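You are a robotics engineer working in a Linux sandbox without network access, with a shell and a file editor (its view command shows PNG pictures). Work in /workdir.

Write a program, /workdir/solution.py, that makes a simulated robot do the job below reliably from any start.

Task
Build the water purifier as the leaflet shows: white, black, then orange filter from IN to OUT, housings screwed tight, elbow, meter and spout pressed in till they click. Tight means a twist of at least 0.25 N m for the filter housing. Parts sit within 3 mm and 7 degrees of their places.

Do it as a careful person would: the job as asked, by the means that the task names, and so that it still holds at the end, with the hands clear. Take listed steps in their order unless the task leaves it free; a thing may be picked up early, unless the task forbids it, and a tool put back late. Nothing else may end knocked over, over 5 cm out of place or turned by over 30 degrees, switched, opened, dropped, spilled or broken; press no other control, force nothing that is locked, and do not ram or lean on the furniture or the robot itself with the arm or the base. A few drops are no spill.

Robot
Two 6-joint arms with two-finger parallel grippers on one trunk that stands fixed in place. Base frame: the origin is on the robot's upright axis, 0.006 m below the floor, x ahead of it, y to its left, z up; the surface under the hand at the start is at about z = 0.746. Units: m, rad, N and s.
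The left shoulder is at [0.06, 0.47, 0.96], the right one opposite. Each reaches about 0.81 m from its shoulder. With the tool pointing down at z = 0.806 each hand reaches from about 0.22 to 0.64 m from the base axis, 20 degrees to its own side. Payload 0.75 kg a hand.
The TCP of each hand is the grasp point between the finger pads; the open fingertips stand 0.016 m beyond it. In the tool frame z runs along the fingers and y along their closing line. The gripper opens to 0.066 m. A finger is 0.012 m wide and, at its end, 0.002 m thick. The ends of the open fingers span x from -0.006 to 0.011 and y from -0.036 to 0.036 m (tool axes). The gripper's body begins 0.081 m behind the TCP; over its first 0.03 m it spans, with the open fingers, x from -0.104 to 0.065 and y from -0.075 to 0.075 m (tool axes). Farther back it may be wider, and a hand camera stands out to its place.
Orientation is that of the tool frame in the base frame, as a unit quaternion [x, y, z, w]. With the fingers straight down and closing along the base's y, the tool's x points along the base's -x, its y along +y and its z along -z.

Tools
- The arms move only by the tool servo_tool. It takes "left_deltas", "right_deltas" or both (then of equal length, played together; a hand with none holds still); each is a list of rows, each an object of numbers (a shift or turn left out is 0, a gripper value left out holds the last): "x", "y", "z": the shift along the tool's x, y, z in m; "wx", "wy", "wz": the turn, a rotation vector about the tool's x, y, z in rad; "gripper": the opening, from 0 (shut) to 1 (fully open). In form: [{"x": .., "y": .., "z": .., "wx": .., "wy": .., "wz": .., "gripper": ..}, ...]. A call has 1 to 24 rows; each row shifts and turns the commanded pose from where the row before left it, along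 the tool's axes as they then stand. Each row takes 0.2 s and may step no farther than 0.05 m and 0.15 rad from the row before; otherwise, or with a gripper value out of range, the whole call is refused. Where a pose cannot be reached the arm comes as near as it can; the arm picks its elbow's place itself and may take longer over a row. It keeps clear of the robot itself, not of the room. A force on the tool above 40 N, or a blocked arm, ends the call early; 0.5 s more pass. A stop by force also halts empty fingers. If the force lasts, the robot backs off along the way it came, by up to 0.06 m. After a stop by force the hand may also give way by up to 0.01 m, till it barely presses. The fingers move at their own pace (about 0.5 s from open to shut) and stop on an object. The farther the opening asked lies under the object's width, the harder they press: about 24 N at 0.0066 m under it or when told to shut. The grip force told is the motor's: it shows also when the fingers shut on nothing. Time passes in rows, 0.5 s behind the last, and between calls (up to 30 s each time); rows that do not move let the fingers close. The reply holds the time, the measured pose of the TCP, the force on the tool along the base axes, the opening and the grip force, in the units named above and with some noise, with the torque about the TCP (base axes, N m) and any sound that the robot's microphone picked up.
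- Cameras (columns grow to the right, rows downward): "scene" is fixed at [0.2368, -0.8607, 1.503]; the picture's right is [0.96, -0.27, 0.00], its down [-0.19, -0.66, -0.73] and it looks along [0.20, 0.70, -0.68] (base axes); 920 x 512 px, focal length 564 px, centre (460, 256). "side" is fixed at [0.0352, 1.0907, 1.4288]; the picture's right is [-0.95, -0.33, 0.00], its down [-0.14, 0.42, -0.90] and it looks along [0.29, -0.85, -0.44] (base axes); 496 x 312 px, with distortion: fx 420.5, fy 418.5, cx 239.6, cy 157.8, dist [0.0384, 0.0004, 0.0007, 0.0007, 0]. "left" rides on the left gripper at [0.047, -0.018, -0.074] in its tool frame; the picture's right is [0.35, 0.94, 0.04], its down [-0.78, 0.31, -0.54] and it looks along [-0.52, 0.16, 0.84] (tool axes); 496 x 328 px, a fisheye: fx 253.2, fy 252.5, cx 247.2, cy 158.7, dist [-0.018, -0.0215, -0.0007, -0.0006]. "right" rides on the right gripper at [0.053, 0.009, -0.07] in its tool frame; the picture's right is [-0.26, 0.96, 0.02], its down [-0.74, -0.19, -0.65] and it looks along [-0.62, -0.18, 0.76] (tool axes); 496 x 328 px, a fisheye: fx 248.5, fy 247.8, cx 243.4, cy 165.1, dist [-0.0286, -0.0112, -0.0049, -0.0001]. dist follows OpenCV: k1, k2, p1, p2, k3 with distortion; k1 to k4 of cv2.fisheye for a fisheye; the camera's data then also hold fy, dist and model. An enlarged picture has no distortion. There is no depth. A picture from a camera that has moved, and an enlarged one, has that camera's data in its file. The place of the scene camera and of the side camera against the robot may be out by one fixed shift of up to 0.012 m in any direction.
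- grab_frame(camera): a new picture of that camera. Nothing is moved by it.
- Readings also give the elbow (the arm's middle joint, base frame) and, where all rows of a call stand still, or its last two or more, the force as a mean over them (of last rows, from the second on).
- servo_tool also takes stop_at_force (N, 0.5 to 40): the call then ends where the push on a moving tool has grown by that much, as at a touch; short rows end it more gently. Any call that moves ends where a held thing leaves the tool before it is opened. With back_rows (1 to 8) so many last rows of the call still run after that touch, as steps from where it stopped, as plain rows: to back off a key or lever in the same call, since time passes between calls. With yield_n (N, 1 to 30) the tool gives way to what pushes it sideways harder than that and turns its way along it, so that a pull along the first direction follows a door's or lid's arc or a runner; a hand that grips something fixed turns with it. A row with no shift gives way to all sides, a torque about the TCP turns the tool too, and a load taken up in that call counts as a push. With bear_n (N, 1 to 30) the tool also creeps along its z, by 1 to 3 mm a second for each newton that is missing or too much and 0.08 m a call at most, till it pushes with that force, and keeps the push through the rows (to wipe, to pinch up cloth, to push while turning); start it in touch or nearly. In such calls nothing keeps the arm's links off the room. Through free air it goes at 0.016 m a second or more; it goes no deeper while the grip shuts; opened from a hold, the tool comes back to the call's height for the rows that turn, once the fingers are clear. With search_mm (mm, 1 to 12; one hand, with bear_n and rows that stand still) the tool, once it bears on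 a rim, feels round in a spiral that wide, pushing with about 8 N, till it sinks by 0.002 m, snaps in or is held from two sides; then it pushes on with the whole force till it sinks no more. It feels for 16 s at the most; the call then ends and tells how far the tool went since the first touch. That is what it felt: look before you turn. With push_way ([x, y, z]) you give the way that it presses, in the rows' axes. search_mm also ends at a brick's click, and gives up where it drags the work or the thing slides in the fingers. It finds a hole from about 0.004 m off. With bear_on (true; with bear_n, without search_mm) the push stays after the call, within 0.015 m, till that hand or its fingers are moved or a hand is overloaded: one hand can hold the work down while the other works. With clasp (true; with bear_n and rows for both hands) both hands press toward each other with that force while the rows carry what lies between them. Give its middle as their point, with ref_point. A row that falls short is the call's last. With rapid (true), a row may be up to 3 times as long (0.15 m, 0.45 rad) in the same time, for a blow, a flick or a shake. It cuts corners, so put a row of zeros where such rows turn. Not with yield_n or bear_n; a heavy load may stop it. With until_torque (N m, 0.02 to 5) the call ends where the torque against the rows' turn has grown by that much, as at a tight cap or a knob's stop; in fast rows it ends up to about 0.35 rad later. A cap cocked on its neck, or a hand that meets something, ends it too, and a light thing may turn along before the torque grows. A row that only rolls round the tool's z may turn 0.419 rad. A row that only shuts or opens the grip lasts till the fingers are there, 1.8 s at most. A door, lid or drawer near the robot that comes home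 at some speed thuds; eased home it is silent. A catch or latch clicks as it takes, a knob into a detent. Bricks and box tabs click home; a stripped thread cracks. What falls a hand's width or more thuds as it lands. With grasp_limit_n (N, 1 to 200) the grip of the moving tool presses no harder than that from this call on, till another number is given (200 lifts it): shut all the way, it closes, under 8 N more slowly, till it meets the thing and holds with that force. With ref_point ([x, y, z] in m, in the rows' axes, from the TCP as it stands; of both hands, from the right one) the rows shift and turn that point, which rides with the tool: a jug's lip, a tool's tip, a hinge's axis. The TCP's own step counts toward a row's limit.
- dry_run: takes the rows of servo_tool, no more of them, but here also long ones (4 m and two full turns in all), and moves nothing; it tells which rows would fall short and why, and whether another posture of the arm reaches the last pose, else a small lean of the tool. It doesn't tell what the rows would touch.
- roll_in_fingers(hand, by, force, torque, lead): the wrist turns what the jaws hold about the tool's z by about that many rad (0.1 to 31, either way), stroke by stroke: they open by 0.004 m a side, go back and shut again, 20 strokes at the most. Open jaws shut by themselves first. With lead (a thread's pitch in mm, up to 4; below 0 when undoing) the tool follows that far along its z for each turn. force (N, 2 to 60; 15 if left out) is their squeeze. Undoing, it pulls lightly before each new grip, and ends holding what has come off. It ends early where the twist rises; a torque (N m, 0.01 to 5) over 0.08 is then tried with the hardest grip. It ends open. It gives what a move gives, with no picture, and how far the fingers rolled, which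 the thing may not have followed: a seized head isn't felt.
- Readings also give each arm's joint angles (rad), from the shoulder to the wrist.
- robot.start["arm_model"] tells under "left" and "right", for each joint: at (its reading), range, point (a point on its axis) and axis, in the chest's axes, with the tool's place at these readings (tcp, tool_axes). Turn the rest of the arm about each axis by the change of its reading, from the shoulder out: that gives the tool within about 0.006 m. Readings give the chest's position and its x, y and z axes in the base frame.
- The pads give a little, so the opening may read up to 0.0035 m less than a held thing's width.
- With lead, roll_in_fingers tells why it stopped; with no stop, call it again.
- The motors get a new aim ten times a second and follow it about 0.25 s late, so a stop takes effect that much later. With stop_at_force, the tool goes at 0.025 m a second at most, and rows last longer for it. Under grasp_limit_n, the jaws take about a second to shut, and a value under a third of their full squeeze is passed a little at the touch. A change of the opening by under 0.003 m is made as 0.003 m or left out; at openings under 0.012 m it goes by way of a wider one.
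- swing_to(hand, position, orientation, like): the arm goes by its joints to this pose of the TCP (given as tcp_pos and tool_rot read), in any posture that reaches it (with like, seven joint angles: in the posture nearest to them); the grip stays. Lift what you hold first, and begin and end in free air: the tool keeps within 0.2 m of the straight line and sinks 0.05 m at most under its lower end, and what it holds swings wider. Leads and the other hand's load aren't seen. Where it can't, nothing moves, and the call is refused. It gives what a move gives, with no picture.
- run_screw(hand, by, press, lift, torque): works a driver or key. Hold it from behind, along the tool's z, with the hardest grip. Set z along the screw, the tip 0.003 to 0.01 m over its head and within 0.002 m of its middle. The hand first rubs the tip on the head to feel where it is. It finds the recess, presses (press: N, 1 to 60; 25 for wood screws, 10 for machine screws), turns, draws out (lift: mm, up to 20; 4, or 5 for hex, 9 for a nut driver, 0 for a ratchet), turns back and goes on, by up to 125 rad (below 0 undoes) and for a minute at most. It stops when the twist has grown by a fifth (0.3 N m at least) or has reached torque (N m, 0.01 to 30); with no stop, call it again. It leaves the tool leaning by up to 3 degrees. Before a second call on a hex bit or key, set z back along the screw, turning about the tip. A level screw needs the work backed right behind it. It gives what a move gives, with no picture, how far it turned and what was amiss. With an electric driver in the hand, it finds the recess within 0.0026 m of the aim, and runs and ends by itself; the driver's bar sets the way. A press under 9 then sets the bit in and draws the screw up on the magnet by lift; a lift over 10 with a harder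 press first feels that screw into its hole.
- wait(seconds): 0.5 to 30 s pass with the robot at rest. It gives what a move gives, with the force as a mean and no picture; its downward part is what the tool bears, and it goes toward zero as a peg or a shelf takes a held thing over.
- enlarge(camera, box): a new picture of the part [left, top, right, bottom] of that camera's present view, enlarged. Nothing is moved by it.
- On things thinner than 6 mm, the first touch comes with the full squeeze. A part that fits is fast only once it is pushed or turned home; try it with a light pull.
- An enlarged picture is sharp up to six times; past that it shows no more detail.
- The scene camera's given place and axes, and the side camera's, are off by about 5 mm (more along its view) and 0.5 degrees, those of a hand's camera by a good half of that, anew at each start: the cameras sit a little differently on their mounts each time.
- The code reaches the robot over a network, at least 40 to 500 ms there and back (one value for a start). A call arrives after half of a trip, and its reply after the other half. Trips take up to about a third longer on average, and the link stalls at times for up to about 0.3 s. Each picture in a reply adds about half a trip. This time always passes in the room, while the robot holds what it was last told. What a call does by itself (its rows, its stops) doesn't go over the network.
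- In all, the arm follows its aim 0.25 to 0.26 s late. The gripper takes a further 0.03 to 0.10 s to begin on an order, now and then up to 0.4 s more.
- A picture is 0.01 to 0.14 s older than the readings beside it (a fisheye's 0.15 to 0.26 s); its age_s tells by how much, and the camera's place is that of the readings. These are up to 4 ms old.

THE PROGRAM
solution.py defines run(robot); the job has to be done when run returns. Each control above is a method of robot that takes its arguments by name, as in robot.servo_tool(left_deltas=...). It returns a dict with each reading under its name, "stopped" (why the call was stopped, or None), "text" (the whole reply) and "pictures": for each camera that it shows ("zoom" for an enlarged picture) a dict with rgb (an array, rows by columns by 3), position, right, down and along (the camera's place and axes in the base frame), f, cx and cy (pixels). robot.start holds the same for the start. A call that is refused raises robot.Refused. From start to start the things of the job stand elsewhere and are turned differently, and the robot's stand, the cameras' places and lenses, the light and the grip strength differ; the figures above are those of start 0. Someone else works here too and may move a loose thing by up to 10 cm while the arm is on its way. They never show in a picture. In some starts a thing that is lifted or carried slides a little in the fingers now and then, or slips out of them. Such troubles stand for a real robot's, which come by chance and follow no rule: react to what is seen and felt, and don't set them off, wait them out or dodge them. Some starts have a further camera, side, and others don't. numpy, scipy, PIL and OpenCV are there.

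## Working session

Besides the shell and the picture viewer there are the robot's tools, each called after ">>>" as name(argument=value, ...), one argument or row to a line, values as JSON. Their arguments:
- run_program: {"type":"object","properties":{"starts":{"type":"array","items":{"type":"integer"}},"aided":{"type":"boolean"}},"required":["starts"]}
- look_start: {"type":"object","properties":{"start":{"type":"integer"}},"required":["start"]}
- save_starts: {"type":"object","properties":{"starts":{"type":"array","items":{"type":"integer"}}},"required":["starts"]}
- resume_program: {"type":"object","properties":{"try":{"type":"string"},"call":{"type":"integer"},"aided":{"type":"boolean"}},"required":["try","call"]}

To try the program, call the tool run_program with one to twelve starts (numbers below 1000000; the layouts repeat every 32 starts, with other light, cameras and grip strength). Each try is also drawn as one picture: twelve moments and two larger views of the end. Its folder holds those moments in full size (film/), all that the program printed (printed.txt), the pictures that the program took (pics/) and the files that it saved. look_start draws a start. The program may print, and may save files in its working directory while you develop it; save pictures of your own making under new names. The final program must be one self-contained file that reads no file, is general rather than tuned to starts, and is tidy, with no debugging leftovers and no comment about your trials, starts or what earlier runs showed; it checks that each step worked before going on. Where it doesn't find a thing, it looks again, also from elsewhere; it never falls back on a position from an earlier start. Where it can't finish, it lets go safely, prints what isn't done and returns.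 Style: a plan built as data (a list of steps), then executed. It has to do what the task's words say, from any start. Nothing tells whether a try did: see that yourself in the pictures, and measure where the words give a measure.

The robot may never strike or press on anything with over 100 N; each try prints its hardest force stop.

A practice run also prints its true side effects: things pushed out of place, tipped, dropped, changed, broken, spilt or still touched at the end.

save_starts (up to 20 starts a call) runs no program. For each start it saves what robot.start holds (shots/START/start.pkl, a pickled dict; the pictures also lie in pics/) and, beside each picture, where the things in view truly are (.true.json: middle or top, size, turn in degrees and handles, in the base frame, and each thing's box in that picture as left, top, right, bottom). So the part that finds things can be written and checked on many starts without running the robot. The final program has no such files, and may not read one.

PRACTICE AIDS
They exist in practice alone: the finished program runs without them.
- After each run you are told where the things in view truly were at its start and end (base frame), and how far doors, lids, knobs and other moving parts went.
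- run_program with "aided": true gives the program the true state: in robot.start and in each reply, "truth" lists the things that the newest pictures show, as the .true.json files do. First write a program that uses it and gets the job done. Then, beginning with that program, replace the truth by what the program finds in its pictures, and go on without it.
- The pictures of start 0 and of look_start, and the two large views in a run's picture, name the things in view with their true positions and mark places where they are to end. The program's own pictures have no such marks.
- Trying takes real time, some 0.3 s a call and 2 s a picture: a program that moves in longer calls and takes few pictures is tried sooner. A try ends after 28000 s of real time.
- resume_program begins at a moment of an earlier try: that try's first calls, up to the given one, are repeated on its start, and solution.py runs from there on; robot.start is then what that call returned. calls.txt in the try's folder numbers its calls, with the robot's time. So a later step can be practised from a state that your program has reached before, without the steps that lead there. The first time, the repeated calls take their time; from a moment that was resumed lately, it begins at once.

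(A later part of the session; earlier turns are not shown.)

```bash
cd /workdir && cat src/d_view.py src/e_world.py
```

```text
# ---------------------------------------------------------------------------------------------------- pictures

CONTRASTS = np.array([[0.33, 0.34, 0.33], [1, -1, 0], [0.5, 0.5, -1]], np.float32).T
Sight = namedtuple("Sight", "points pixels normals weights colours spots spot_colours share")
Fit = namedtuple("Fit", "pose information pull edge_share colour_share seen_share extent")


def likeness(rgb, colour):
    """How well, from 0 to 1, the pixels match the colour, which is a row of the colour table."""
    logs = np.log(np.maximum(rgb, 0) + 12)
    bright = np.log(np.maximum(rgb @ CONTRASTS[:, 0], 0) + 12)
    off = (((logs[..., 0] - logs[..., 1] - colour[..., 0]) / colour[..., 2]) ** 2
           + ((logs[..., 2] - logs[..., 1] - colour[..., 1]) / colour[..., 3]) ** 2
           + (np.maximum(np.maximum(colour[..., 4] - bright, bright - colour[..., 5]), 0) / 0.25) ** 2)
    return 1 / (1 + off * off)


def sample(image, pixels, border=cv2.BORDER_CONSTANT, method=cv2.INTER_LINEAR):
    return cv2.remap(image, np.clip(pixels, -9, 9999).astype(np.float32), None, method, borderMode=border)


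def balanced(normals, weights):
    """Weights that sum to one and let no single direction of edges outweigh the others."""
    some = slice(None, None, 1 + len(weights) // 100)
    alike = np.square(np.square(np.square(normals @ normals[some].T))) @ weights[some] / weights[some].sum()
    weights = weights / (alike + 0.05)
    return weights / weights.sum()


def main_colours(sight):
    counts = np.bincount(sight.spot_colours, minlength=1)
    return np.flatnonzero(counts > 0.2 * counts.sum())


def picture_pose(picture):
    u, _, vt = np.linalg.svd(np.c_[picture["right"], picture["down"], picture["along"]])
    return pose(picture["position"], u @ vt)


class View:
    """A picture without distortion. Its poses and points are in the frame of its camera."""

    def __init__(self, picture, camera):
        self.camera = camera
        self.image = cv2.GaussianBlur(picture["rgb"].astype(np.float32), (0, 0), 0.7)
        self.size = np.array(self.image.shape[1::-1])
        self.focal = float(picture["f"])
        self.centre = np.array([picture["cx"], picture["cy"]]) - 0.5
        self.layers = {}

    def project(self, points):
        return points[..., :2] * (self.focal / np.maximum(points[..., 2:], MM)) + self.centre

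    def shows(self, points, border=4):
        pixels = self.project(points)
        return (points[..., 2] > 0.02) & (pixels > border).all(-1) & (pixels < self.size - 1 - border).all(-1)

    def layer(self, name, shrink):
        """The picture, its edge directions or its likeness to a colour, made smaller by that factor."""
        if (name, shrink) == ("image", 1):
            return self.image
        if (name, shrink) not in self.layers:
            while sum(layer.nbytes for layer in self.layers.values()) > 5e7:
                del self.layers[next(iter(self.layers))]
            if name == "image":
                layer = cv2.resize(self.image, None, fx=1 / shrink, fy=1 / shrink, interpolation=cv2.INTER_AREA)
            elif name == "edges":
                a = b = 0
                for contrast in CONTRASTS.T[::-1]:
                    mixed = self.layer("image", shrink) @ contrast
                    dx, dy = (cv2.Sobel(mixed, -1, *order, scale=0.25) for order in ((1, 0), (0, 1)))
                    a, b = a + dx * dx - dy * dy, b + 2 * dx * dy
                scale = 1 / (cv2.magnitude(a, b) + (0.09 * (mixed + 40)) ** 2)
                layer = cv2.GaussianBlur(cv2.merge([a * scale, b * scale]), (0, 0), 0.8)
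            else:
                layer = np.vstack([likeness(strip, COLOUR_TABLE[name])
                                   for strip in np.array_split(self.layer("image", shrink), 8)])
            self.layers[name, shrink] = layer
        return self.layers[name, shrink]

    def sight(self, shape, place, screens=()):
        """What shows of the shape at that place, behind the screens, which are pairs of a shape and its place."""
        eye = inverse(place)[:3, 3]
        local = np.vstack([shape.outline(eye), shape.spots[:, :3]])
        points, count = apply(place, local), len(shape.edges)
        facing = ~shape.hides(local, eye)
        seen = facing & self.shows(points)
        for screen, screen_place in screens:
            back = inverse(screen_place)
            seen[seen] = ~screen.hides(apply(back, points[seen]), back[:3, 3], MM)
        spots, points = points[count:][seen[count:]], points[:count]
        pixels = self.project(points)
        strides = self.project(points + shape.edges[:, 3:6] @ place[:3, :3].T * shape.edges[:, 7:8]) - pixels
        lengths = np.linalg.norm(strides, axis=1)
        normals, keep = unit(strides)[:, ::-1] * (-1, 1), seen[:count]
        return Sight(points[keep], pixels[keep], normals[keep], np.minimum(lengths[keep] / 4, 1),
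                     shape.edges[keep, 8].astype(int), spots, shape.spots[seen[count:], 3].astype(int),
                     keep.sum() / max(facing[:count].sum(), 1))

    def _read(self, name, shrink, points, shifts):
        x, y, z = (np.add.outer(a, b, dtype=np.float32) for a, b in zip(shifts.T, points.T))
        scale, centre = self.focal / shrink / np.maximum(z, MM), ((self.centre + 0.5) / shrink - 0.5).tolist()
        return cv2.remap(self.layer(name, shrink), (x * scale + centre[0]).astype(np.float32, copy=False),
                         (y * scale + centre[1]).astype(np.float32, copy=False), cv2.INTER_LINEAR)

    def colour_scores(self, sight, shifts, shrink=1):
        """How well the colours of the sight match the picture after each of the shifts."""
        shares = []
        for colour in main_colours(sight):
            spots = sight.spots[sight.spot_colours == colour]
            shares.append(self._read(colour, shrink, spots[::1 + len(spots) // 12], shifts).mean(1))
        return (np.mean(shares, axis=0) + np.min(shares, axis=0)) / 2 if shares else np.full(len(shifts), 0.7)

    def search(self, sight, shifts, step, least_colour=0.0):
        """How well the sight matches the picture after each of the shifts, which lie a step apart."""
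        scores = np.zeros(len(shifts))
        if len(sight.points) < 10:
            return scores
        shrink = 2.0 ** (max(0, round(2 * np.log2(step * self.focal / sight.points[:, 2].mean() / 1.5))) / 2)
        colours = self.colour_scores(sight, shifts, shrink)
        likely = np.flatnonzero(colours >= least_colour)
        if len(likely):
            some = slice(None, None, 1 + len(sight.points) // 120)
            (x, y), weights = sight.normals[some].T, balanced(sight.normals[some], sight.weights[some])
            edges = self._read("edges", shrink, sight.points[some], shifts[likely])
            match = np.maximum(edges[..., 0] * (x * x - y * y) + edges[..., 1] * (2 * x * y), -0.1)
            scores[likely] = match @ weights * (0.3 + 0.7 * colours[likely])
        return scores

    def match(self, sight, spread):
        """For each edge point, how far along its normal the best edge of the picture lies, and how clear that is."""
        steps = np.arange(-np.ceil(2 * spread) - 3, np.ceil(2 * spread) + 3.1, 0.5)
        lines = sight.pixels[:, None] + sight.normals[:, None] * steps[:, None]
        along = (sight.normals[:, ::-1] * (1, -1))[:, None]
        profiles = sum(sample(self.image, lines + k * along, cv2.BORDER_REPLICATE, cv2.INTER_CUBIC)
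                       for k in (-1, 0, 1)) / 3
        slope = np.linalg.norm((profiles[:, 4:] - profiles[:, :-4]) @ CONTRASTS, axis=2)
        before, here, after = slope[:, :-2], slope[:, 1:-1], slope[:, 2:]
        contrast = here / (profiles[:, 3:-3] @ CONTRASTS[:, 0] + 40)
        alike = likeness(profiles, COLOUR_TABLE[sight.colours][:, None])
        bounding = 0.35 + 0.4 * np.abs(alike[:, 6:] - alike[:, :-6]) + 0.25 * np.maximum(alike[:, 6:], alike[:, :-6])
        clear = ((here >= before) & (here > after) & (contrast > 0.03)) * contrast / (contrast + 0.1) * bounding
        best = (np.arange(len(clear)), (clear * np.exp(-0.5 * (steps[3:-3] / spread) ** 2)).argmax(1))
        bend = np.minimum(before[best] - 2 * here[best] + after[best], -1e-6)
        return steps[3:-3][best[1]] + np.clip(0.25 * (before[best] - after[best]) / bend, -0.5, 0.5), clear[best]

    def slopes(self, sight, pivot):
        """How each edge point moves along its normal with a twist about the pivot."""
        points = sight.points
        rates = np.c_[sight.normals, -(sight.normals * points[:, :2]).sum(1) / points[:, 2]]
        rates *= self.focal / points[:, 2:]
        return np.c_[rates, cross(points - pivot, rates)]

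    def fit(self, shape, place, expected, doubt, screens=(), reach=2 * MM):
        """Draws the shape from the place onto the edges within reach; the expected place and its doubt restrain it."""
        restraint = np.linalg.inv(doubt + np.diag(np.square([0.3 * MM] * 3 + [0.3 * DEG] * 3)))
        sight = self.sight(shape, place, screens)
        if len(sight.points) < 12:
            return None
        scale = self.focal / np.median(sight.points[:, 2])
        noise = np.hypot(0.4, 0.15 * MM * scale)
        for spread in np.geomspace(np.clip(reach * scale, 2.5, 12), 1.0 + noise / 2, 5):
            offsets, clear = self.match(sight, spread)
            slopes, twist, gone = self.slopes(sight, place[:3, 3]), np.zeros(6), twist_between(expected, place)
            for _ in range(3):
                weights = clear * sight.weights / (1 + ((offsets - slopes @ twist) / (0.6 * spread)) ** 2) ** 1.5
                weights *= 30 / max(weights.sum(), 8) / noise ** 2
                information = slopes.T @ (slopes * weights[:, None])
                twist = np.linalg.solve(information + restraint, slopes.T @ (weights * offsets) - restraint @ gone)
            offsets = offsets - slopes @ twist
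            share = balanced(sight.normals, sight.weights) @ ((clear > 0.1) & (np.abs(offsets) < 0.6 + noise))
            place = nudged(place, twist)
            sight = self.sight(shape, place, screens)
            if len(sight.points) < 12:
                return None
        spots = sample(self.image, self.project(sight.spots)[None])[0] if len(sight.spots) else np.zeros((0, 3))
        alike = likeness(spots, COLOUR_TABLE[sight.spot_colours])
        colours = [alike[sight.spot_colours == colour].mean() for colour in main_colours(sight)]
        return Fit(place, information, slopes.T @ (weights * offsets), share, min(colours, default=0.7), sight.share,
                   2 * norm(sight.pixels.std(0)) / scale)

    def find(self, shape, expected, doubt, screens=()):
        """The best fit of the shape within the doubt of the expected place, if any."""
        sight = self.sight(shape, expected, screens)
        if len(sight.points) < 12:
            return None
        middle = sight.points.mean(0)
        scale = self.focal / middle[2]
        extent = norm(sight.pixels.std(0)) / scale
        slopes = self.slopes(sight, middle) / scale
        moves = slopes.T @ slopes / len(slopes)
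        bends = moves[3:, 3:] - moves[3:, :2] @ np.linalg.solve(moves[:2, :2] + 1e-4 * np.eye(2), moves[:2, 3:])
        root = np.linalg.cholesky(doubt[3:, 3:] + 1e-10 * np.eye(3))
        strengths, ways = np.linalg.eigh(root.T @ bends @ root)
        blur, widest = np.sqrt(np.maximum(strengths[1:], 0)) * 2
        blur = max(blur, 2 / scale, widest / 5)
        swing = doubt[:, 3:] @ np.linalg.solve(root.T, ways[:, 2])
        turns = int(1.3 * widest / blur)
        narrow = doubt - np.outer(swing, swing) * (1 - 1 / (1 + 2 * turns) ** 2)
        arm = lever(middle - expected[:3, 3])[:3]
        shifts, odds, step = shift_grid(arm @ narrow @ arm.T, middle, extent, max(1.5 / scale, 0.4 * MM, blur / 2))
        guesses, scores = [], []
        for sigmas in np.arange(-turns, turns + 1) * 2 * blur / max(widest, 1e-9):
            place = nudged(expected, swing * sigmas)
            found = self.search(self.sight(shape, place, screens) if sigmas else sight, shifts, step)
            found *= 1 - 0.02 * (odds + sigmas ** 2)
            for i in peaks(shifts, found, 3 * step + blur, 2, 0):
                guesses.append(shifted(place, shifts[i]))
                scores.append(found[i])
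        fits = [self.fit(shape, guesses[i], expected, doubt, screens, step + blur)
                for i in np.argsort(scores)[::-1][:3] if scores[i] > 0.8 * max(scores)]
        return max(filter(None, fits), key=quality, default=None)


def shift_grid(covariance, middle, extent, finest):
    """Shifts that fill the doubt of a thing's place in the camera, their squared sigmas, and their step."""
    squash = np.diag([1, 1, extent / norm(middle)]) @ turn_onto(Z, unit(middle)).T
    variances, ways = np.linalg.eigh(squash @ covariance @ squash.T)
    widths = 3 * np.sqrt(np.maximum(variances, 1e-12))
    step = max(finest, np.sqrt(widths[1] * widths[2]) / 20, np.prod(widths) ** (1 / 3) / 7)
    lines = [np.arange(-count, count + 1) * step for count in np.round(widths / step).astype(int)]
    cells = np.stack(np.meshgrid(*lines), -1).reshape(-1, 3)
    odds = np.sum((3 * cells / (widths + step)) ** 2, axis=1)
    return cells[odds <= 9] @ ways.T @ np.linalg.inv(squash).T, odds[odds <= 9], step


def quality(fit):
    return fit.edge_share * (0.5 + 0.5 * fit.colour_share)


def peaks(places, scores, apart, count, least):
    """The indices of the best scores whose places lie apart."""
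    scores, best = np.array(scores, float), []
    while len(best) < count and len(scores) and scores.max() >= least:
        best.append(scores.argmax())
        scores[np.linalg.norm(places - places[best[-1]], axis=1) < apart] = -np.inf
    return best

# -------------------------------------------------------------------------------------------------- kinematics

SHOULDERS = {"left": np.array([0.06, 0.47, 0.96]), "right": np.array([0.06, -0.47, 0.96])}
UPPER_ARM, CRANK, FOREARM, HAND_LENGTH = np.hypot(0.06, 0.3), np.arctan2(0.06, 0.3), 0.3, 0.1997
LOWEST = np.array([-2.9, -1.7, CRANK + 0.16, -2.2, 0.22, -2.95])
HIGHEST = np.array([2.9, 1.17, 2.95, 2.2, 2.12, 2.95])


def spin(axis, angles):
    """Rotation matrices about the y axis (1) or the z axis (2)."""
    matrices = np.zeros(np.shape(angles) + (3, 3))
    i, j = (axis + 1) % 3, (axis + 2) % 3
    matrices[..., axis, axis] = 1
    matrices[..., i, i] = matrices[..., j, j] = np.cos(angles)
    matrices[..., j, i] = np.sin(angles)
    matrices[..., i, j] = -np.sin(angles)
    return matrices


def frames(positions, rotations):
    shape = np.broadcast_shapes(positions.shape[:-1], rotations.shape[:-2])
    result = np.zeros(shape + (4, 4))
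    result[..., :3, :3], result[..., :3, 3], result[..., 3, 3] = rotations, positions, 1
    return result


def links(side, q):
    """The tool's frame, the six joint axes and a point on each, for one posture or many."""
    waist = spin(2, q[..., 0])
    forearm = waist @ spin(1, q[..., 1] + q[..., 2])
    rolled = forearm @ spin(2, q[..., 3])
    tool = rolled @ spin(1, q[..., 4]) @ spin(2, q[..., 5])
    shoulder = SHOULDERS[side] + np.zeros(q.shape[:-1] + (3,))
    elbow = shoulder + UPPER_ARM * (waist @ spin(1, q[..., 1] + CRANK))[..., 2]
    wrist = elbow + FOREARM * forearm[..., 2]
    axes = np.stack([waist[..., 2], waist[..., 1], waist[..., 1], forearm[..., 2], rolled[..., 1], tool[..., 2]], -2)
    points = np.stack([shoulder, shoulder, elbow, wrist, wrist, wrist], -2)
    return frames(wrist + HAND_LENGTH * tool[..., 2], tool), axes, points


def tool_at(side, q):
    return links(side, q)[0]


def joint_rates(side, q):
    """The twist of the tool for a turn of each joint."""
    tool, axes, points = links(side, q)
    return np.c_[cross(axes, tool[:3, 3] - points), axes].T


def posture(side, tool):
    """The joint angles for one frame of the tool or many; beyond its reach the arm stands straight."""
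    wrist = tool[..., :3, 3] - HAND_LENGTH * tool[..., :3, 2] - SHOULDERS[side]
    out, up = np.hypot(wrist[..., 0], wrist[..., 1]), wrist[..., 2]
    bend = np.arccos(np.clip((out ** 2 + up ** 2 - UPPER_ARM ** 2 - FOREARM ** 2) / (2 * UPPER_ARM * FOREARM), -1, 1))
    lean = np.arctan2(out, up) - np.arctan2(FOREARM * np.sin(bend), UPPER_ARM + FOREARM * np.cos(bend))
    waist = np.arctan2(wrist[..., 1], wrist[..., 0])
    rest = spin(1, -lean - bend) @ spin(2, -waist) @ tool[..., :3, :3]
    return np.stack([waist, lean - CRANK, bend + CRANK, np.arctan2(rest[..., 1, 2], rest[..., 0, 2]),
                     np.arccos(np.clip(rest[..., 2, 2], -1, 1)), np.arctan2(rest[..., 2, 1], -rest[..., 2, 0])], -1)


# ------------------------------------------------------------------------------------- the estimate of the world

def spreads(shift, angle):
    """A covariance of a twist, from the spread of its shift (mm) and of its turn (degrees), alike or by axis."""
    return np.diag(np.square(np.r_[np.ones(3) * shift * MM, np.ones(3) * angle * DEG]))


def both(rotation):
    return np.kron(np.eye(2), rotation)


class Estimate:
    """A Kalman filter over a tree of frames. Each has six errors: a twist in the axes of its parent."""

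    def __init__(self):
        self.frames = []
        self.covariance = np.zeros((0, 0))

    def add(self, frame, doubt):
        self.frames.append(frame)
        self.covariance = np.pad(self.covariance, (0, 6))
        self.covariance[-6:, -6:] = doubt
        return slice(len(self.covariance) - 6, len(self.covariance))

    def relation(self, frame, base):
        """The frame's pose in the base, and how its twist there follows from the errors."""
        (place, rates), (origin, base_rates) = frame.locate(), base.locate()
        rates = both(origin[:3, :3].T) @ (rates - lever(place[:3, 3] - origin[:3, 3]) @ base_rates)
        return inverse(origin) @ place, rates

    def doubt(self, frame, base):
        place, rates = self.relation(frame, base)
        return place, rates @ self.covariance @ rates.T

    def update(self, measure, noise, gate=np.inf):
        """Takes in a measurement; measure() gives how far the estimate is off it, and the rates of that."""
        miss, rates = measure()
        if miss @ np.linalg.solve(rates @ self.covariance @ rates.T + noise, miss) > gate:
            return False
        moved = np.zeros(len(self.covariance))
        for again in (True, False):
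            gain = np.linalg.solve(rates @ self.covariance @ rates.T + noise, rates @ self.covariance).T
            step = gain @ (miss + rates @ moved) - moved
            for frame in self.frames:
                if step[frame.index].any():
                    frame.correct(step[frame.index])
            moved += step
            if again:
                miss, rates = measure()
        self.covariance -= gain @ (rates @ self.covariance)
        self.covariance = (self.covariance + self.covariance.T) / 2
        return True

    def take_fit(self, frame, camera, fit, gate):
        """Takes in what a fit tells of the frame's pose in the camera."""
        strengths, ways = np.linalg.eigh(fit.information)
        known = strengths > 1
        rows = (ways[:, known] * np.sqrt(strengths[known])).T
        pull = ways[:, known].T @ fit.pull / np.sqrt(strengths[known])
        depth = np.r_[fit.pose[:3, 3] * (0.002 + 0.2 * MM / fit.extent), np.zeros(3)]
        floor = spreads(0.12, 0.12) + np.outer(depth, depth)

        def measure():
            place, rates = self.relation(frame, camera)
            return rows @ twist_between(place, fit.pose) + pull, rows @ rates

        return self.update(measure, np.eye(len(rows)) + rows @ floor @ rows.T, gate)


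class Frame:
    """A frame that rides on its parent, or stands in the base frame."""

    def __init__(self, estimate, parent, local, doubt):
        self.estimate, self.parent, self.local = estimate, parent, local
        self.index = estimate.add(self, doubt)

    @property
    def pose(self):
        return self.parent.pose @ self.local if self.parent else self.local

    def locate(self):
        """The pose, and how its twist follows from the errors."""
        origin, rates = self.parent.locate() if self.parent else (pose(), np.zeros((6, len(self.estimate.covariance))))
        place = origin @ self.local
        rates = lever(place[:3, 3] - origin[:3, 3]) @ rates
        rates[:, self.index] += both(origin[:3, :3])
        return place, rates

    def correct(self, error):
        self.local = nudged(self.local, error)

    def loosen(self, doubt):
        self.estimate.covariance[self.index, self.index] += doubt

    def fade(self, kept):
        self.estimate.covariance[self.index] *= kept
        self.estimate.covariance[:, self.index] *= kept

    def set(self, parent, local, doubt):
        """Forgets what was known and takes this place on the parent."""
        self.parent, self.local = parent, local
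        self.fade(0)
        self.loosen(doubt)

    def hand_over(self, parent):
        """Rides on another parent from here on, without moving."""
        self.local, rates = self.estimate.relation(self, parent)
        self.parent, covariance = parent, self.estimate.covariance
        covariance[self.index] = rates @ covariance
        covariance[:, self.index] = covariance @ rates.T


class Joints:
    """An arm's chain of joints, whose true angles differ from their readings by unknown offsets."""

    def __init__(self, estimate, side):
        self.estimate, self.side = estimate, side
        self.read, self.offsets = np.zeros(6), np.zeros(6)
        self.index = estimate.add(self, np.diag(np.square(np.array([1.2, 1.2, 1.5, 3, 3, 3]) * DEG)))

    @property
    def angles(self):
        return self.read + self.offsets

    @property
    def pose(self):
        return tool_at(self.side, self.angles)

    def locate(self):
        rates = np.zeros((6, len(self.estimate.covariance)))
        rates[:, self.index] = joint_rates(self.side, self.angles)
        return self.pose, rates

    def correct(self, error):
        self.offsets = self.offsets + error
```

```bash
cd /workdir && cat src/f_arm.py src/g_cell.py
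```

```text
# -------------------------------------------------------------------------------------------------------- arms

FULL_OPENING = 66 * MM
SLACK = spreads(0.4, 0.15)
FRICTION = np.array([2, 12.5, 8, 2.5, 4, 2.5]) * 1e-3
STIFFNESS = np.array([100.0, 260, 230, 75, 50, 15])
JITTER = spreads(0.6, 0.16)
ROW_KEYS = ("x", "y", "z", "wx", "wy", "wz")
# Balls that cover the gripper's body: x, y, z and radius in the tool's frame, in mm.
BODY = np.array([(x, y, -97, 18) for x in (-19, 19) for y in (-30, 0, 30)]
                + [(x, y, -96, 17) for x in (-10, 10) for y in (-60, 60)]
                + [(0, 0, -130, 32), (0, 0, -165, 32), (0, 0, -200, 38), (-42, 0, -122, 18)]
                + [(x, y, z, 17) for x, z in ((-66, -108), (-88, -98), (-78, -126), (-97, -114)) for y in (-9, 9)])


def sag(side, q):
    """By how much the motors' aims must lie off a posture to bear the arm's weight."""
    tool, axes, points = links(side, q)
    middle = tool[..., None, :3, 3] - 0.1 * tool[..., None, :3, 2]
    lags = (axes * cross(middle - points, Z)).sum(-1) * (0, 0.026, 0.024, 0.11, 0.06, 0)
    lags[..., 1] += 0.04 * (axes[..., 1, :] * cross(points[..., 2, :] - points[..., 1, :], Z)).sum(-1)
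    return lags


def finger_balls(opening):
    """Balls that cover both fingers: points near the tips, larger ones behind."""
    balls = []
    for back in (0, 4, 9, 15, 22, 31):
        near, far, thick = 8.45 + 0.2 * back, -1.55 - 0.365 * back, 1.4 + 0.45 * back
        balls += [(x, y, 16.3 - back, 0) for x, y in ((near, 0.1 * back), (far, 0.1 * back), (near, thick),
                                                      (far, 0.6 * thick), ((near + far) / 2, 0.1 * back))]
    balls += [(-11, 10, -25, 6), (10, 13, -25, 8), (-13, 13, -40, 8), (11, 17, -40, 10), (-9, 17, -62, 13),
              (9, 17, -62, 13)]
    balls = np.array(balls) * MM + (0, opening / 2, 0, 0)
    return np.vstack([balls, balls * (1, -1, 1, 1)])


def arm_shape(side, q):
    """The bulk of an arm without its fingers, in the base frame."""
    shape, (tool, _, points) = Shape(), links(side, q)
    shape.rod(points[1] / MM - 200 * Z, points[1] / MM, 60)
    for a, b in zip(points[1:4], [*points[2:4], apply(tool, -0.1 * Z)]):
        shape.rod(a / MM, b / MM, 36)
    for box in (((-30, 30), (-75, 75), (-112, -81)), ((-105, -30), (-24, 24), (-135, -88)),
                ((-20, 20), (-55, 55), (-81, -40)), ((20, 68), (-22, 22), (-95, -68))):
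        shape.hull(apply(tool, np.array(list(itertools.product(*box))) * MM) / MM)
    return shape


def step_size(a, b):
    """The size of the steps between frames, in rows at full pace."""
    cosine = ((a[..., :3, :3] * b[..., :3, :3]).sum((-1, -2)) - 1) / 2
    return np.maximum(np.linalg.norm(a[..., :3, 3] - b[..., :3, 3], axis=-1) / 0.048,
                      np.arccos(np.clip(cosine, -1, 1)) / 0.145)


class Drive:
    """Learns how far an arm's joints trail their aims, and aims so that they arrive."""

    def __init__(self, side, q):
        self.side = side
        self.command = tool_at(side, q + sag(side, q))
        self.bias, self.friction, self.way = np.zeros(6), FRICTION.copy(), np.zeros(6)
        self.covariance = np.diag(np.square(np.r_[np.full(6, 3e-3), 0.25 * FRICTION, np.zeros(6)]))
        self.lose_command(q)

    def lose_command(self, q):
        """The commanded pose is known only roughly, as at the start or after a stop."""
        self.command, self.way = tool_at(self.side, q + sag(self.side, q)), np.zeros(6)
        to_origin = lever(-self.command[:3, 3])
        self.covariance[12:, 12:] += to_origin @ spreads(6, 1) @ to_origin.T

    def rows(self, q, path, push):
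        """The rows that take the joints from q through the postures, with a push of the tool at the end."""
        rows = []
        for before, goal in zip([q] + list(path), path):
            self.way = np.where(np.abs(goal - before) > 0.7e-3, np.sign(goal - before), self.way)
            aim = goal + sag(self.side, goal) + self.bias + self.friction * self.way
            target = tool_at(self.side, aim + joint_rates(self.side, goal).T @ push / STIFFNESS)
            twist, count = twist_between(self.command, target), int(step_size(self.command, target)) + 1
            for _ in range(count):
                local = both(self.command[:3, :3].T) @ twist / count
                rows.append(dict(zip(ROW_KEYS, local.round(6).tolist())))
                self.command = nudged(self.command, twist / count)
        return rows

    def learn(self, q, travel):
        """Takes in where the joints came to rest in free air, after so much travel."""
        self.covariance[:6, :6] += np.diag(np.square(1e-3 * np.array([1, 3, 2.5, 2, 2, 1.5]))) * min(0.03 + travel, 1)
        rates = joint_rates(self.side, q)
        miss = twist_between(tool_at(self.side, q + sag(self.side, q) + self.bias + self.friction * self.way),
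                             self.command)
        slopes = np.c_[rates, rates * self.way, -lever(self.command[:3, 3])]
        noise = JITTER + rates @ np.diag(np.square(self.friction * (1.12 - np.abs(self.way)))) @ rates.T
        gain = np.linalg.solve(slopes @ self.covariance @ slopes.T + noise, slopes @ self.covariance).T
        step = gain @ miss
        self.covariance -= gain @ slopes @ self.covariance
        self.bias += step[:6]
        self.friction = np.clip(self.friction + step[6:12], 0.3 * FRICTION, 2.5 * FRICTION)
        self.command = nudged(self.command, step[12:], np.zeros(3))


class Arm:
    """One arm. Its postures are the true joint angles, as far as they are known."""

    def __init__(self, estimate, side, start):
        self.side, self.load, self.opening = side, None, FULL_OPENING
        self.joints = Joints(estimate, side)
        self.wrist = Frame(estimate, self.joints, pose(), SLACK)
        self.hand = Frame(estimate, self.wrist, pose(), spreads(0.5, 0.2))
        tool = self.tool_in(start)
        self.joints.read = posture(side, tool)
        self.mount = inverse(tool) @ picture_pose(start["pictures"][side])
        self.camera = Frame(estimate, self.wrist, self.mount, spreads(3.5, 0.4))
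        self.drive = Drive(side, self.joints.read)
        lens = self.mount[:3, 3] - 0.009 * self.mount[:3, 2]
        self.body = np.vstack([BODY * MM, np.r_[lens, 0.016], np.r_[lens * (0.65, 1, 1.15), 0.012]])

    @property
    def q(self):
        return self.joints.angles

    def tool_in(self, reply):
        return pose(reply[f"{self.side}_tcp_pos"], Rotation.from_quat(reply[f"{self.side}_tool_rot"]).as_matrix())

    def read(self, tool):
        """Takes in a reading of the tool's pose; what was learnt of the arm's slack holds only nearby."""
        q = posture(self.side, tool)
        kept = np.exp(-np.abs(q - self.joints.read).sum() / 0.8)
        self.joints.read = q
        self.wrist.local = nudged(pose(), kept * twist_between(pose(), self.wrist.local))
        self.wrist.fade(kept)
        self.wrist.loosen((1 - kept ** 2) * SLACK)

    def posture(self, hand):
        return posture(self.side, hand @ inverse(self.wrist.local @ self.hand.local))

    def hand_at(self, q):
        return tool_at(self.side, q) @ self.wrist.local @ self.hand.local

    def balls(self, q, opening, load=None):
        """The middles of balls that cover the forearm, the gripper and points of a load, and their radii."""
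        tool, _, points = links(self.side, q)
        local = np.vstack([finger_balls(opening), self.body] + ([] if load is None else [np.c_[load, 0 * load[:, 0]]]))
        middles = local[:, :3] @ np.swapaxes(tool[..., :3, :3], -1, -2) + tool[..., None, :3, 3]
        shares = np.linspace(0.15, 1, 6)[:, None]
        forearm = points[..., None, 3, :] * (1 - shares) + points[..., None, 2, :] * shares
        return np.concatenate([middles, forearm], -2), np.r_[local[:, 3], np.full(len(shares), 0.036)]

    def screens(self, own_view):
        """The shapes with which the arm hides things, and their poses."""
        fingers = (fingers_shape(round(self.opening / MM)), self.hand.pose)
        return [fingers] if own_view else [fingers, (arm_shape(self.side, self.q), pose())]

# ---------------------------------------------------------------------------------------------------- the cell

TABLE_HEIGHT = 0.746
WORK_AREA = np.array([(0.18, -0.8), (0.95, 0.7)])
FIXTURES = ("manifold", "leaflet", "holder", "rack")
PARTS = ("housing", "housing", "housing", "white filter", "black filter", "orange filter", "ring", "ring", "ring",
         "meter", "plug", "plug", "plug", "elbow", "restrictor", "strainer", "spout")

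Sighting = namedtuple("Sighting", "worth fit place")


class Thing(Frame):
    """A thing of the job. It has no parent while its place is unknown."""

    def __init__(self, estimate, name):
        super().__init__(estimate, None, pose(), spreads(0, 0))
        self.name, self.last_seen, self.blanks = name, None, []

    @property
    def kind(self):
        return KINDS[self.name]

    @property
    def shape(self):
        return self.kind.shape

    @property
    def middle(self):
        return apply(self.pose, self.shape.bounds[0])

    def loosen_about(self, point, doubt):
        """Adds a doubt whose turns go about a point, which is given in the thing's own frame."""
        arm = lever(-self.local[:3, :3] @ point)
        self.loosen(arm @ doubt @ arm.T)

    def lose(self):
        self.last_seen = self.middle
        self.set(None, pose(), spreads(0, 0))


def rest_doubt(kind, place, shift, yaw):
    """The doubt of a thing that rests on a level face, from that of its shift (mm) and of its yaw (degrees)."""
    if abs(place[2, 2]) > 0.99:
        return spreads(np.array([shift, shift, 0.3]), np.array([0.1, 0.1, 0 if kind.round else yaw]))
    tilt = 0.4 if kind.round and abs(place[2, 2]) < 0.1 else 5
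    return spreads(np.array([shift, shift, 0.3 * tilt + 0.2]), np.array([tilt, tilt, yaw]))


def in_the_way(screen, screen_place, shape, place):
    """Whether the screen may hide some of the shape from a camera at the origin."""
    (a, a_radius), (b, b_radius) = screen.bounds, shape.bounds
    a, b = apply(screen_place, a), apply(place, b)
    if norm(a) < a_radius or norm(b) < b_radius:
        return True
    return (norm(a) - a_radius < norm(b) + b_radius
            and angle_between(a, b) < np.arcsin(a_radius / norm(a)) + np.arcsin(b_radius / norm(b)))


class Cell:
    """What is known of the table, the things on it, the cameras and the arms, and the looking that tells it."""

    def __init__(self, robot):
        self.robot, self.estimate = robot, Estimate()
        self.table = Frame(self.estimate, None, pose(TABLE_HEIGHT * Z), spreads(10 * Z, 0))
        self.arms = {side: Arm(self.estimate, side, robot.start) for side in HANDS}
        self.lenses = dict(robot.start["pictures"])
        self.fixed_cameras = [name for name in self.lenses if name not in HANDS]
        self.cameras = {name: Frame(self.estimate, None, picture_pose(self.lenses[name]), spreads(10, 0.6))
                        for name in self.fixed_cameras}
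        self.cameras.update({side: arm.camera for side, arm in self.arms.items()})
        self.things = [Thing(self.estimate, name) for name in FIXTURES + PARTS]
        self.manifold, self.leaflet, self.holder, self.rack = self.things[:len(FIXTURES)]

    @property
    def known(self):
        return [thing for thing in self.things if thing.parent]

    @property
    def loose(self):
        return [thing for thing in self.known if thing.parent is self.table and thing.name in PARTS]

    def named(self, name):
        return [thing for thing in self.things if thing.name == name]

    def read(self, reply):
        for side, arm in self.arms.items():
            arm.read(arm.tool_in(reply))
            arm.opening = reply[f"{side}_opening"]

    def enlarge(self, name, low, high):
        size = np.array(self.lenses[name]["rgb"].shape[1::-1])
        low, high = np.maximum(low, 0), np.minimum(high, size)
        if (high - low).min() < 16:
            return None
        picture = self.robot.enlarge(camera=name, box=[int(edge) for edge in (*low, *high)])["pictures"]["zoom"]
        if name in HANDS:
            self.arms[name].read(picture_pose(picture) @ inverse(self.arms[name].mount))
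        return picture

    def photo(self, name, point, radius):
        """A view of the ball round the point, or None if that camera does not face it."""
        lens, (x, y, z) = self.lenses[name], apply(inverse(self.cameras[name].pose), point)
        if z < 0.02:
            return None
        off = np.arctan2(np.hypot(x, y), z) if lens.get("model") == "fisheye" else np.hypot(x, y) / z
        pixel = lens["f"] * off * unit((x, y)) + (lens["cx"], lens["cy"])
        half = np.clip(lens["f"] * np.arctan(radius / norm((x, y, z))), 20, 170)
        picture = self.enlarge(name, pixel - half, pixel + half)
        return picture and View(picture, self.cameras[name])

    def panorama(self, name):
        """A view of all that the camera shows; a fixed camera's is pieced together from enlarged pictures."""
        lens = self.lenses[name]
        size, centre = np.array(lens["rgb"].shape[1::-1]), np.array([lens["cx"], lens["cy"]])
        if name in HANDS:
            return View(self.enlarge(name, size * (0.12, 0.03), size * (0.88, 0.97)), self.cameras[name])
        zoom = int(np.clip(round(1200 / lens["f"]), 2, 3))
        whole = {"rgb": cv2.resize(lens["rgb"], None, fx=zoom, fy=zoom) * 0, "f": zoom * lens["f"],
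                 "cx": zoom * centre[0], "cy": zoom * centre[1]}
        for corner in itertools.product(range(zoom), repeat=2):
            tile = self.enlarge(name, size * corner / zoom - 6, size * np.add(corner, 1) / zoom + 6)
            scale = whole["f"] / tile["f"]
            warp = np.c_[scale * np.eye(2), zoom * centre - 0.5 - scale * (np.array([tile["cx"], tile["cy"]]) - 0.5)]
            cv2.warpAffine(tile["rgb"], warp, whole["rgb"].shape[1::-1], whole["rgb"], cv2.INTER_CUBIC,
                           cv2.BORDER_TRANSPARENT)
        return View(whole, self.cameras[name])

    def screens(self, camera, but=None):
        """The shapes that may hide something from the camera, and their places in its frame."""
        screens = [(thing.shape, thing.pose) for thing in self.known if thing is not but]
        screens += [screen for arm in self.arms.values() for screen in arm.screens(camera is arm.camera)]
        back = inverse(camera.pose)
        return [(shape, back @ place) for shape, place in screens]

    def screens_for(self, camera, thing, place):
        return [screen for screen in self.screens(camera, thing) if in_the_way(*screen, thing.shape, place)]

    def showing(self, name, points, but=None):
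        """The share of the points that lie open to the camera."""
        lens, points = self.lenses[name], apply(inverse(self.cameras[name].pose), points)
        limits = np.array(lens["rgb"].shape[1::-1]) / 2 / lens["f"]
        limits = np.tan(limits) if lens.get("model") == "fisheye" else limits
        shown = (np.abs(points[:, :2]) < limits * points[:, 2:]).all(1)
        for screen, place in self.screens(self.cameras[name], but):
            back = inverse(place)
            shown[shown] = ~screen.hides(apply(back, points[shown]), back[:3, 3])
        return shown.mean()

    def see(self, view, thing):
        """Takes in what the view shows of the thing: True if it is there, False if not, None if that can't be told."""
        expected, doubt = self.estimate.doubt(thing, view.camera)
        screens = self.screens_for(view.camera, thing, expected)
        sight = view.sight(thing.shape, expected, screens)
        if sight.weights.sum() < 10 or sight.share < (0.03 if thing is self.manifold else 0.25):
            return None
        fit = view.find(thing.shape, expected, doubt, screens)
        if convincing(fit) and self.estimate.take_fit(thing, view.camera, fit, 40):
            return True
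        return False if sight.share > 0.5 else None

    def see_fingers(self, view, arm):
        expected, doubt = self.estimate.doubt(arm.hand, view.camera)
        fit = view.find(fingers_shape(round(arm.opening / MM)), expected, doubt)
        return convincing(fit) and self.estimate.take_fit(arm.hand, view.camera, fit, 40)

    def watch(self, thing, cameras, others=(), point=None, radius=None):
        """Looks closely at the thing, and at the others beside it; tells whether any of the cameras saw it."""
        seen = False
        for name in cameras:
            skin = apply(thing.pose, thing.shape.edges[::4, :3])
            if self.showing(name, skin, thing) > 0.2:
                view = self.photo(name, thing.middle if point is None else point,
                                  radius or thing.shape.bounds[1] + 0.015)
                if view:
                    for other in others:
                        self.see(view, other)
                    seen |= bool(self.see(view, thing))
        return seen

    def levels(self, spots):
        """How high above the table a thing would rest at each of the spots, which are given in the table's frame."""
        levels = np.zeros(len(spots))
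        for base, low, high, height in ((self.rack, (-30, -125), (30, 125), RACK_HEIGHT),
                                        (self.manifold, (-100, -147), (40, 147), MANIFOLD_HEIGHT)):
            if base.parent:
                local = apply(inverse(base.local), spots)[:, :2] / MM
                levels[((local > low) & (local < high)).all(1)] = height * MM
        return levels

    def cells(self, view, thing, step, near, level):
        """The spots where the thing might rest in the view, in the table's frame, and their pixels."""
        low, high = WORK_AREA if near is None else np.clip([near[0][:2] - near[1], near[0][:2] + near[1]], *WORK_AREA)
        spots = np.stack(np.meshgrid(*(np.arange(a, b, step) for a, b in zip(low, high)), [0]), -1).reshape(-1, 3)
        spots[:, 2] = self.levels(spots) if level is None else level
        points = apply(inverse(view.camera.pose) @ self.table.pose, spots + min(thing.shape.bounds[1] / 2, 0.03) * Z)
        spots, points = spots[view.shows(points)], points[view.shows(points)]
        pixels = view.project(points)
        if len(thing.shape.spots) and len(spots):
            colour = np.bincount(thing.shape.spots[:, 3].astype(int)).argmax()
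            apart = cv2.distanceTransform((view.layer(colour, 2) < 0.45).astype(np.uint8), cv2.DIST_L2, 3)
            close = 2 * apart[tuple((pixels[:, ::-1] / 2).astype(int).T)] < thing.shape.bounds[1] * view.focal / points[:, 2]
            spots, pixels = spots[close], pixels[close]
        return spots, pixels

    def guesses(self, view, thing, downs, near, level):
        """The poses on the table at which the view looks most like the thing."""
        shape, to_camera = thing.shape, inverse(view.camera.pose) @ self.table.pose
        step = np.clip(shape.bounds[1] / 10, 2 * MM, 9 * MM if thing in (self.manifold, self.leaflet) else 5 * MM)
        spots, pixels = self.cells(view, thing, step, near, level)
        yaws = np.arange(-45, 46, 5) if thing.name in FIXTURES else np.arange(0, 360, 12)
        rests = np.array([pose(rotation=turn(yaw * DEG * Z)) @ resting(shape, down) for down in downs
                          for yaw in ((0,) if thing.kind.round and abs(down[2]) == 1 else yaws)])
        scores, choices = np.zeros(len(spots)), np.zeros(len(spots), int)
        patches = (pixels // (0.16 * view.focal)) @ (1, 1000)
        for patch in np.unique(patches):
            here = np.flatnonzero(patches == patch)
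            middle = spots[here].mean(0)
            for i, rest in enumerate(rests):
                sight = view.sight(shape, to_camera @ shifted(rest, middle))
                if sight.share > 0.4:
                    found = view.search(sight, (spots[here] - middle) @ to_camera[:3, :3].T, step, 0.25)
                    choices[here[found > scores[here]]] = i
                    scores[here] = np.maximum(scores[here], found)
        likely, unlikely = np.split(np.argsort(-scores), [2000])
        scores[unlikely] = 0
        middles = apply(to_camera, spots[likely] + apply(rests[0], shape.bounds[0])[2] * Z)
        for screen, place in self.screens(view.camera):
            back = inverse(place)
            scores[likely[screen.hides(apply(back, middles), back[:3, 3], -2 * MM)]] = 0
        best = peaks(spots, scores, min(0.8 * shape.bounds[1], 0.03), 8, 0.08)
        return [shifted(rests[choices[i]], spots[i]) for i in best], step

    def ruled_out(self, thing, place):
        """Whether the thing would cut into another at that place on the table, or was looked for there in vain."""
        points = apply(self.table.pose @ place, thing.shape.edges[:, :3])
        middle = apply(self.table.pose @ place, thing.shape.bounds[0])
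        return (any((other.shape.distance(apply(inverse(other.pose), points)) < -3 * MM).mean() > 0.05
                    or (other.name == thing.name and norm(other.middle - middle) < 0.02) for other in self.known)
                or any(norm(blank - middle) < 8 * MM for blank in thing.blanks))

    def try_place(self, view, thing, place, doubt, reach):
        """The fit of the thing near a place on the table, if it has the thing's colours and enough of it shows."""
        to_camera = inverse(view.camera.pose) @ self.table.pose
        expected, spun = to_camera @ place, both(to_camera[:3, :3])
        doubt, screens = spun @ doubt @ spun.T, self.screens_for(view.camera, thing, expected)
        fit = (view.fit(thing.shape, expected, expected, doubt, screens, reach) if reach
               else view.find(thing.shape, expected, doubt, screens))
        if fit and fit.seen_share > 0.3 and fit.colour_share > 0.25 and quality(fit) > 0.33:
            return Sighting(quality(fit) * min(1, 0.4 + fit.seen_share), fit, inverse(to_camera) @ fit.pose)
        return None

    def choose(self, name, view, things, places, doubts, reach):
        """Puts the things, which are alike, at the places that fit the view best and stand a closer look."""
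        things, rough, close = list(things), [], []
        for place, doubt in zip(places, doubts):
            sighting = self.try_place(view, things[0], place, doubt, reach)
            if sighting and not self.ruled_out(things[0], sighting.place):
                rough.append((sighting, place, doubt))
        for sighting, place, doubt in sorted(rough, key=lambda entry: -entry[0].worth)[:len(things) + 3]:
            middle, radius = things[0].shape.bounds
            zoom = self.photo(name, apply(self.table.pose @ sighting.place, middle), radius + 0.015)
            sighting = zoom and self.try_place(zoom, things[0], place, doubt, None)
            if sighting and convincing(sighting.fit) and sighting.fit.edge_share > 0.58:
                close.append((sighting, place, doubt))
                if sum(entry[0].fit.edge_share > 0.8 for entry in close) >= len(things):
                    break
        for sighting, place, doubt in sorted(close, key=lambda entry: -entry[0].worth):
            if things and not self.ruled_out(things[0], sighting.place):
                thing = things.pop(0)
                thing.set(self.table, place, doubt)
                self.estimate.take_fit(thing, view.camera, sighting.fit, np.inf)

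    def search(self, name, view, things, downs, near=None, level=None):
        """Looks for the things, which are alike, all over the view or within near, a point and a distance."""
        kind = things[0].kind
        places, step = self.guesses(view, things[0], downs, near, level)
        arms = [lever(-place[:3, :3] @ kind.shape.bounds[0]) for place in places]
        shift = 25 if things[0] is self.manifold else 2 + step / MM
        doubts = [arm @ rest_doubt(kind, place, shift, 6) @ arm.T for arm, place in zip(arms, places)]
        self.choose(name, view, things, places, doubts, step)

    def place_rack(self):
        """The rack lies under the row of rings."""
        middles = np.array([ring.local[:3, 3] for ring in self.named("ring") if ring.parent is self.table])
        if len(middles) == 3 and not self.rack.parent:
            along = np.linalg.svd(middles - middles.mean(0))[2][0]
            self.rack.set(self.table, pose(middles.mean(0) * (1, 1, 0), turn((yaw_of(along) + np.pi / 2) * Z)),
                          spreads(np.array([3, 3, 0.1]), 2 * Z))

    def survey(self, name, view):
        """Looks all over the view for the things that have no known place, as they are laid out for the job."""
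        for kind in dict.fromkeys(("manifold", "leaflet") + PARTS[:-1] + ("holder", "spout")):
            things = [thing for thing in self.named(kind) if not thing.parent]
            if not things or not (self.manifold.parent or kind == "manifold"):
                continue
            if kind == "ring":
                self.search(name, view, things, (-Z,), level=RACK_HEIGHT * MM)
                self.place_rack()
            elif kind == "leaflet":
                self.search(name, view, things, (-Z,), (apply(self.manifold.pose, 0.25 * X), 0.2), 0.0)
            elif kind != "spout":
                self.search(name, view, things, KINDS[kind].downs[:2 if kind == "elbow" else 1], level=0.0)
            elif self.holder.parent:
                self.search_holder(name, view, things[0])

    def search_holder(self, name, view, spout):
        """Looks for the spout in the holder's sockets, but for the ways in which it would be seen edge-on."""
        to_camera, nowhere = inverse(view.camera.pose) @ self.table.pose, np.zeros((1, 3))
        places = [self.holder.local @ pose(np.array([0, y, SOCKET_FLOOR]) * MM, turn(yaw * DEG * Z))
                  for y in HOLDER_SOCKETS for yaw in range(0, 360, 10)]
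        places = [place for place in places if abs(unit(inverse(to_camera @ place)[:3, 3])[1]) > 0.4]
        screens = self.screens(view.camera)
        scores = [view.search(view.sight(spout.shape, to_camera @ place, screens), nowhere, 4 * MM)[0] for place in places]
        places = [places[i] for i in np.argsort(scores)[::-1][:8]]
        doubt = spreads(np.array([1.5, 1.5, 1]), np.array([2, 2, 8]))
        self.choose(name, view, [spout], places, [doubt] * len(places), 4 * MM)


def convincing(fit):
    return fit is not None and fit.edge_share > 0.5 and quality(fit) > 0.42
```

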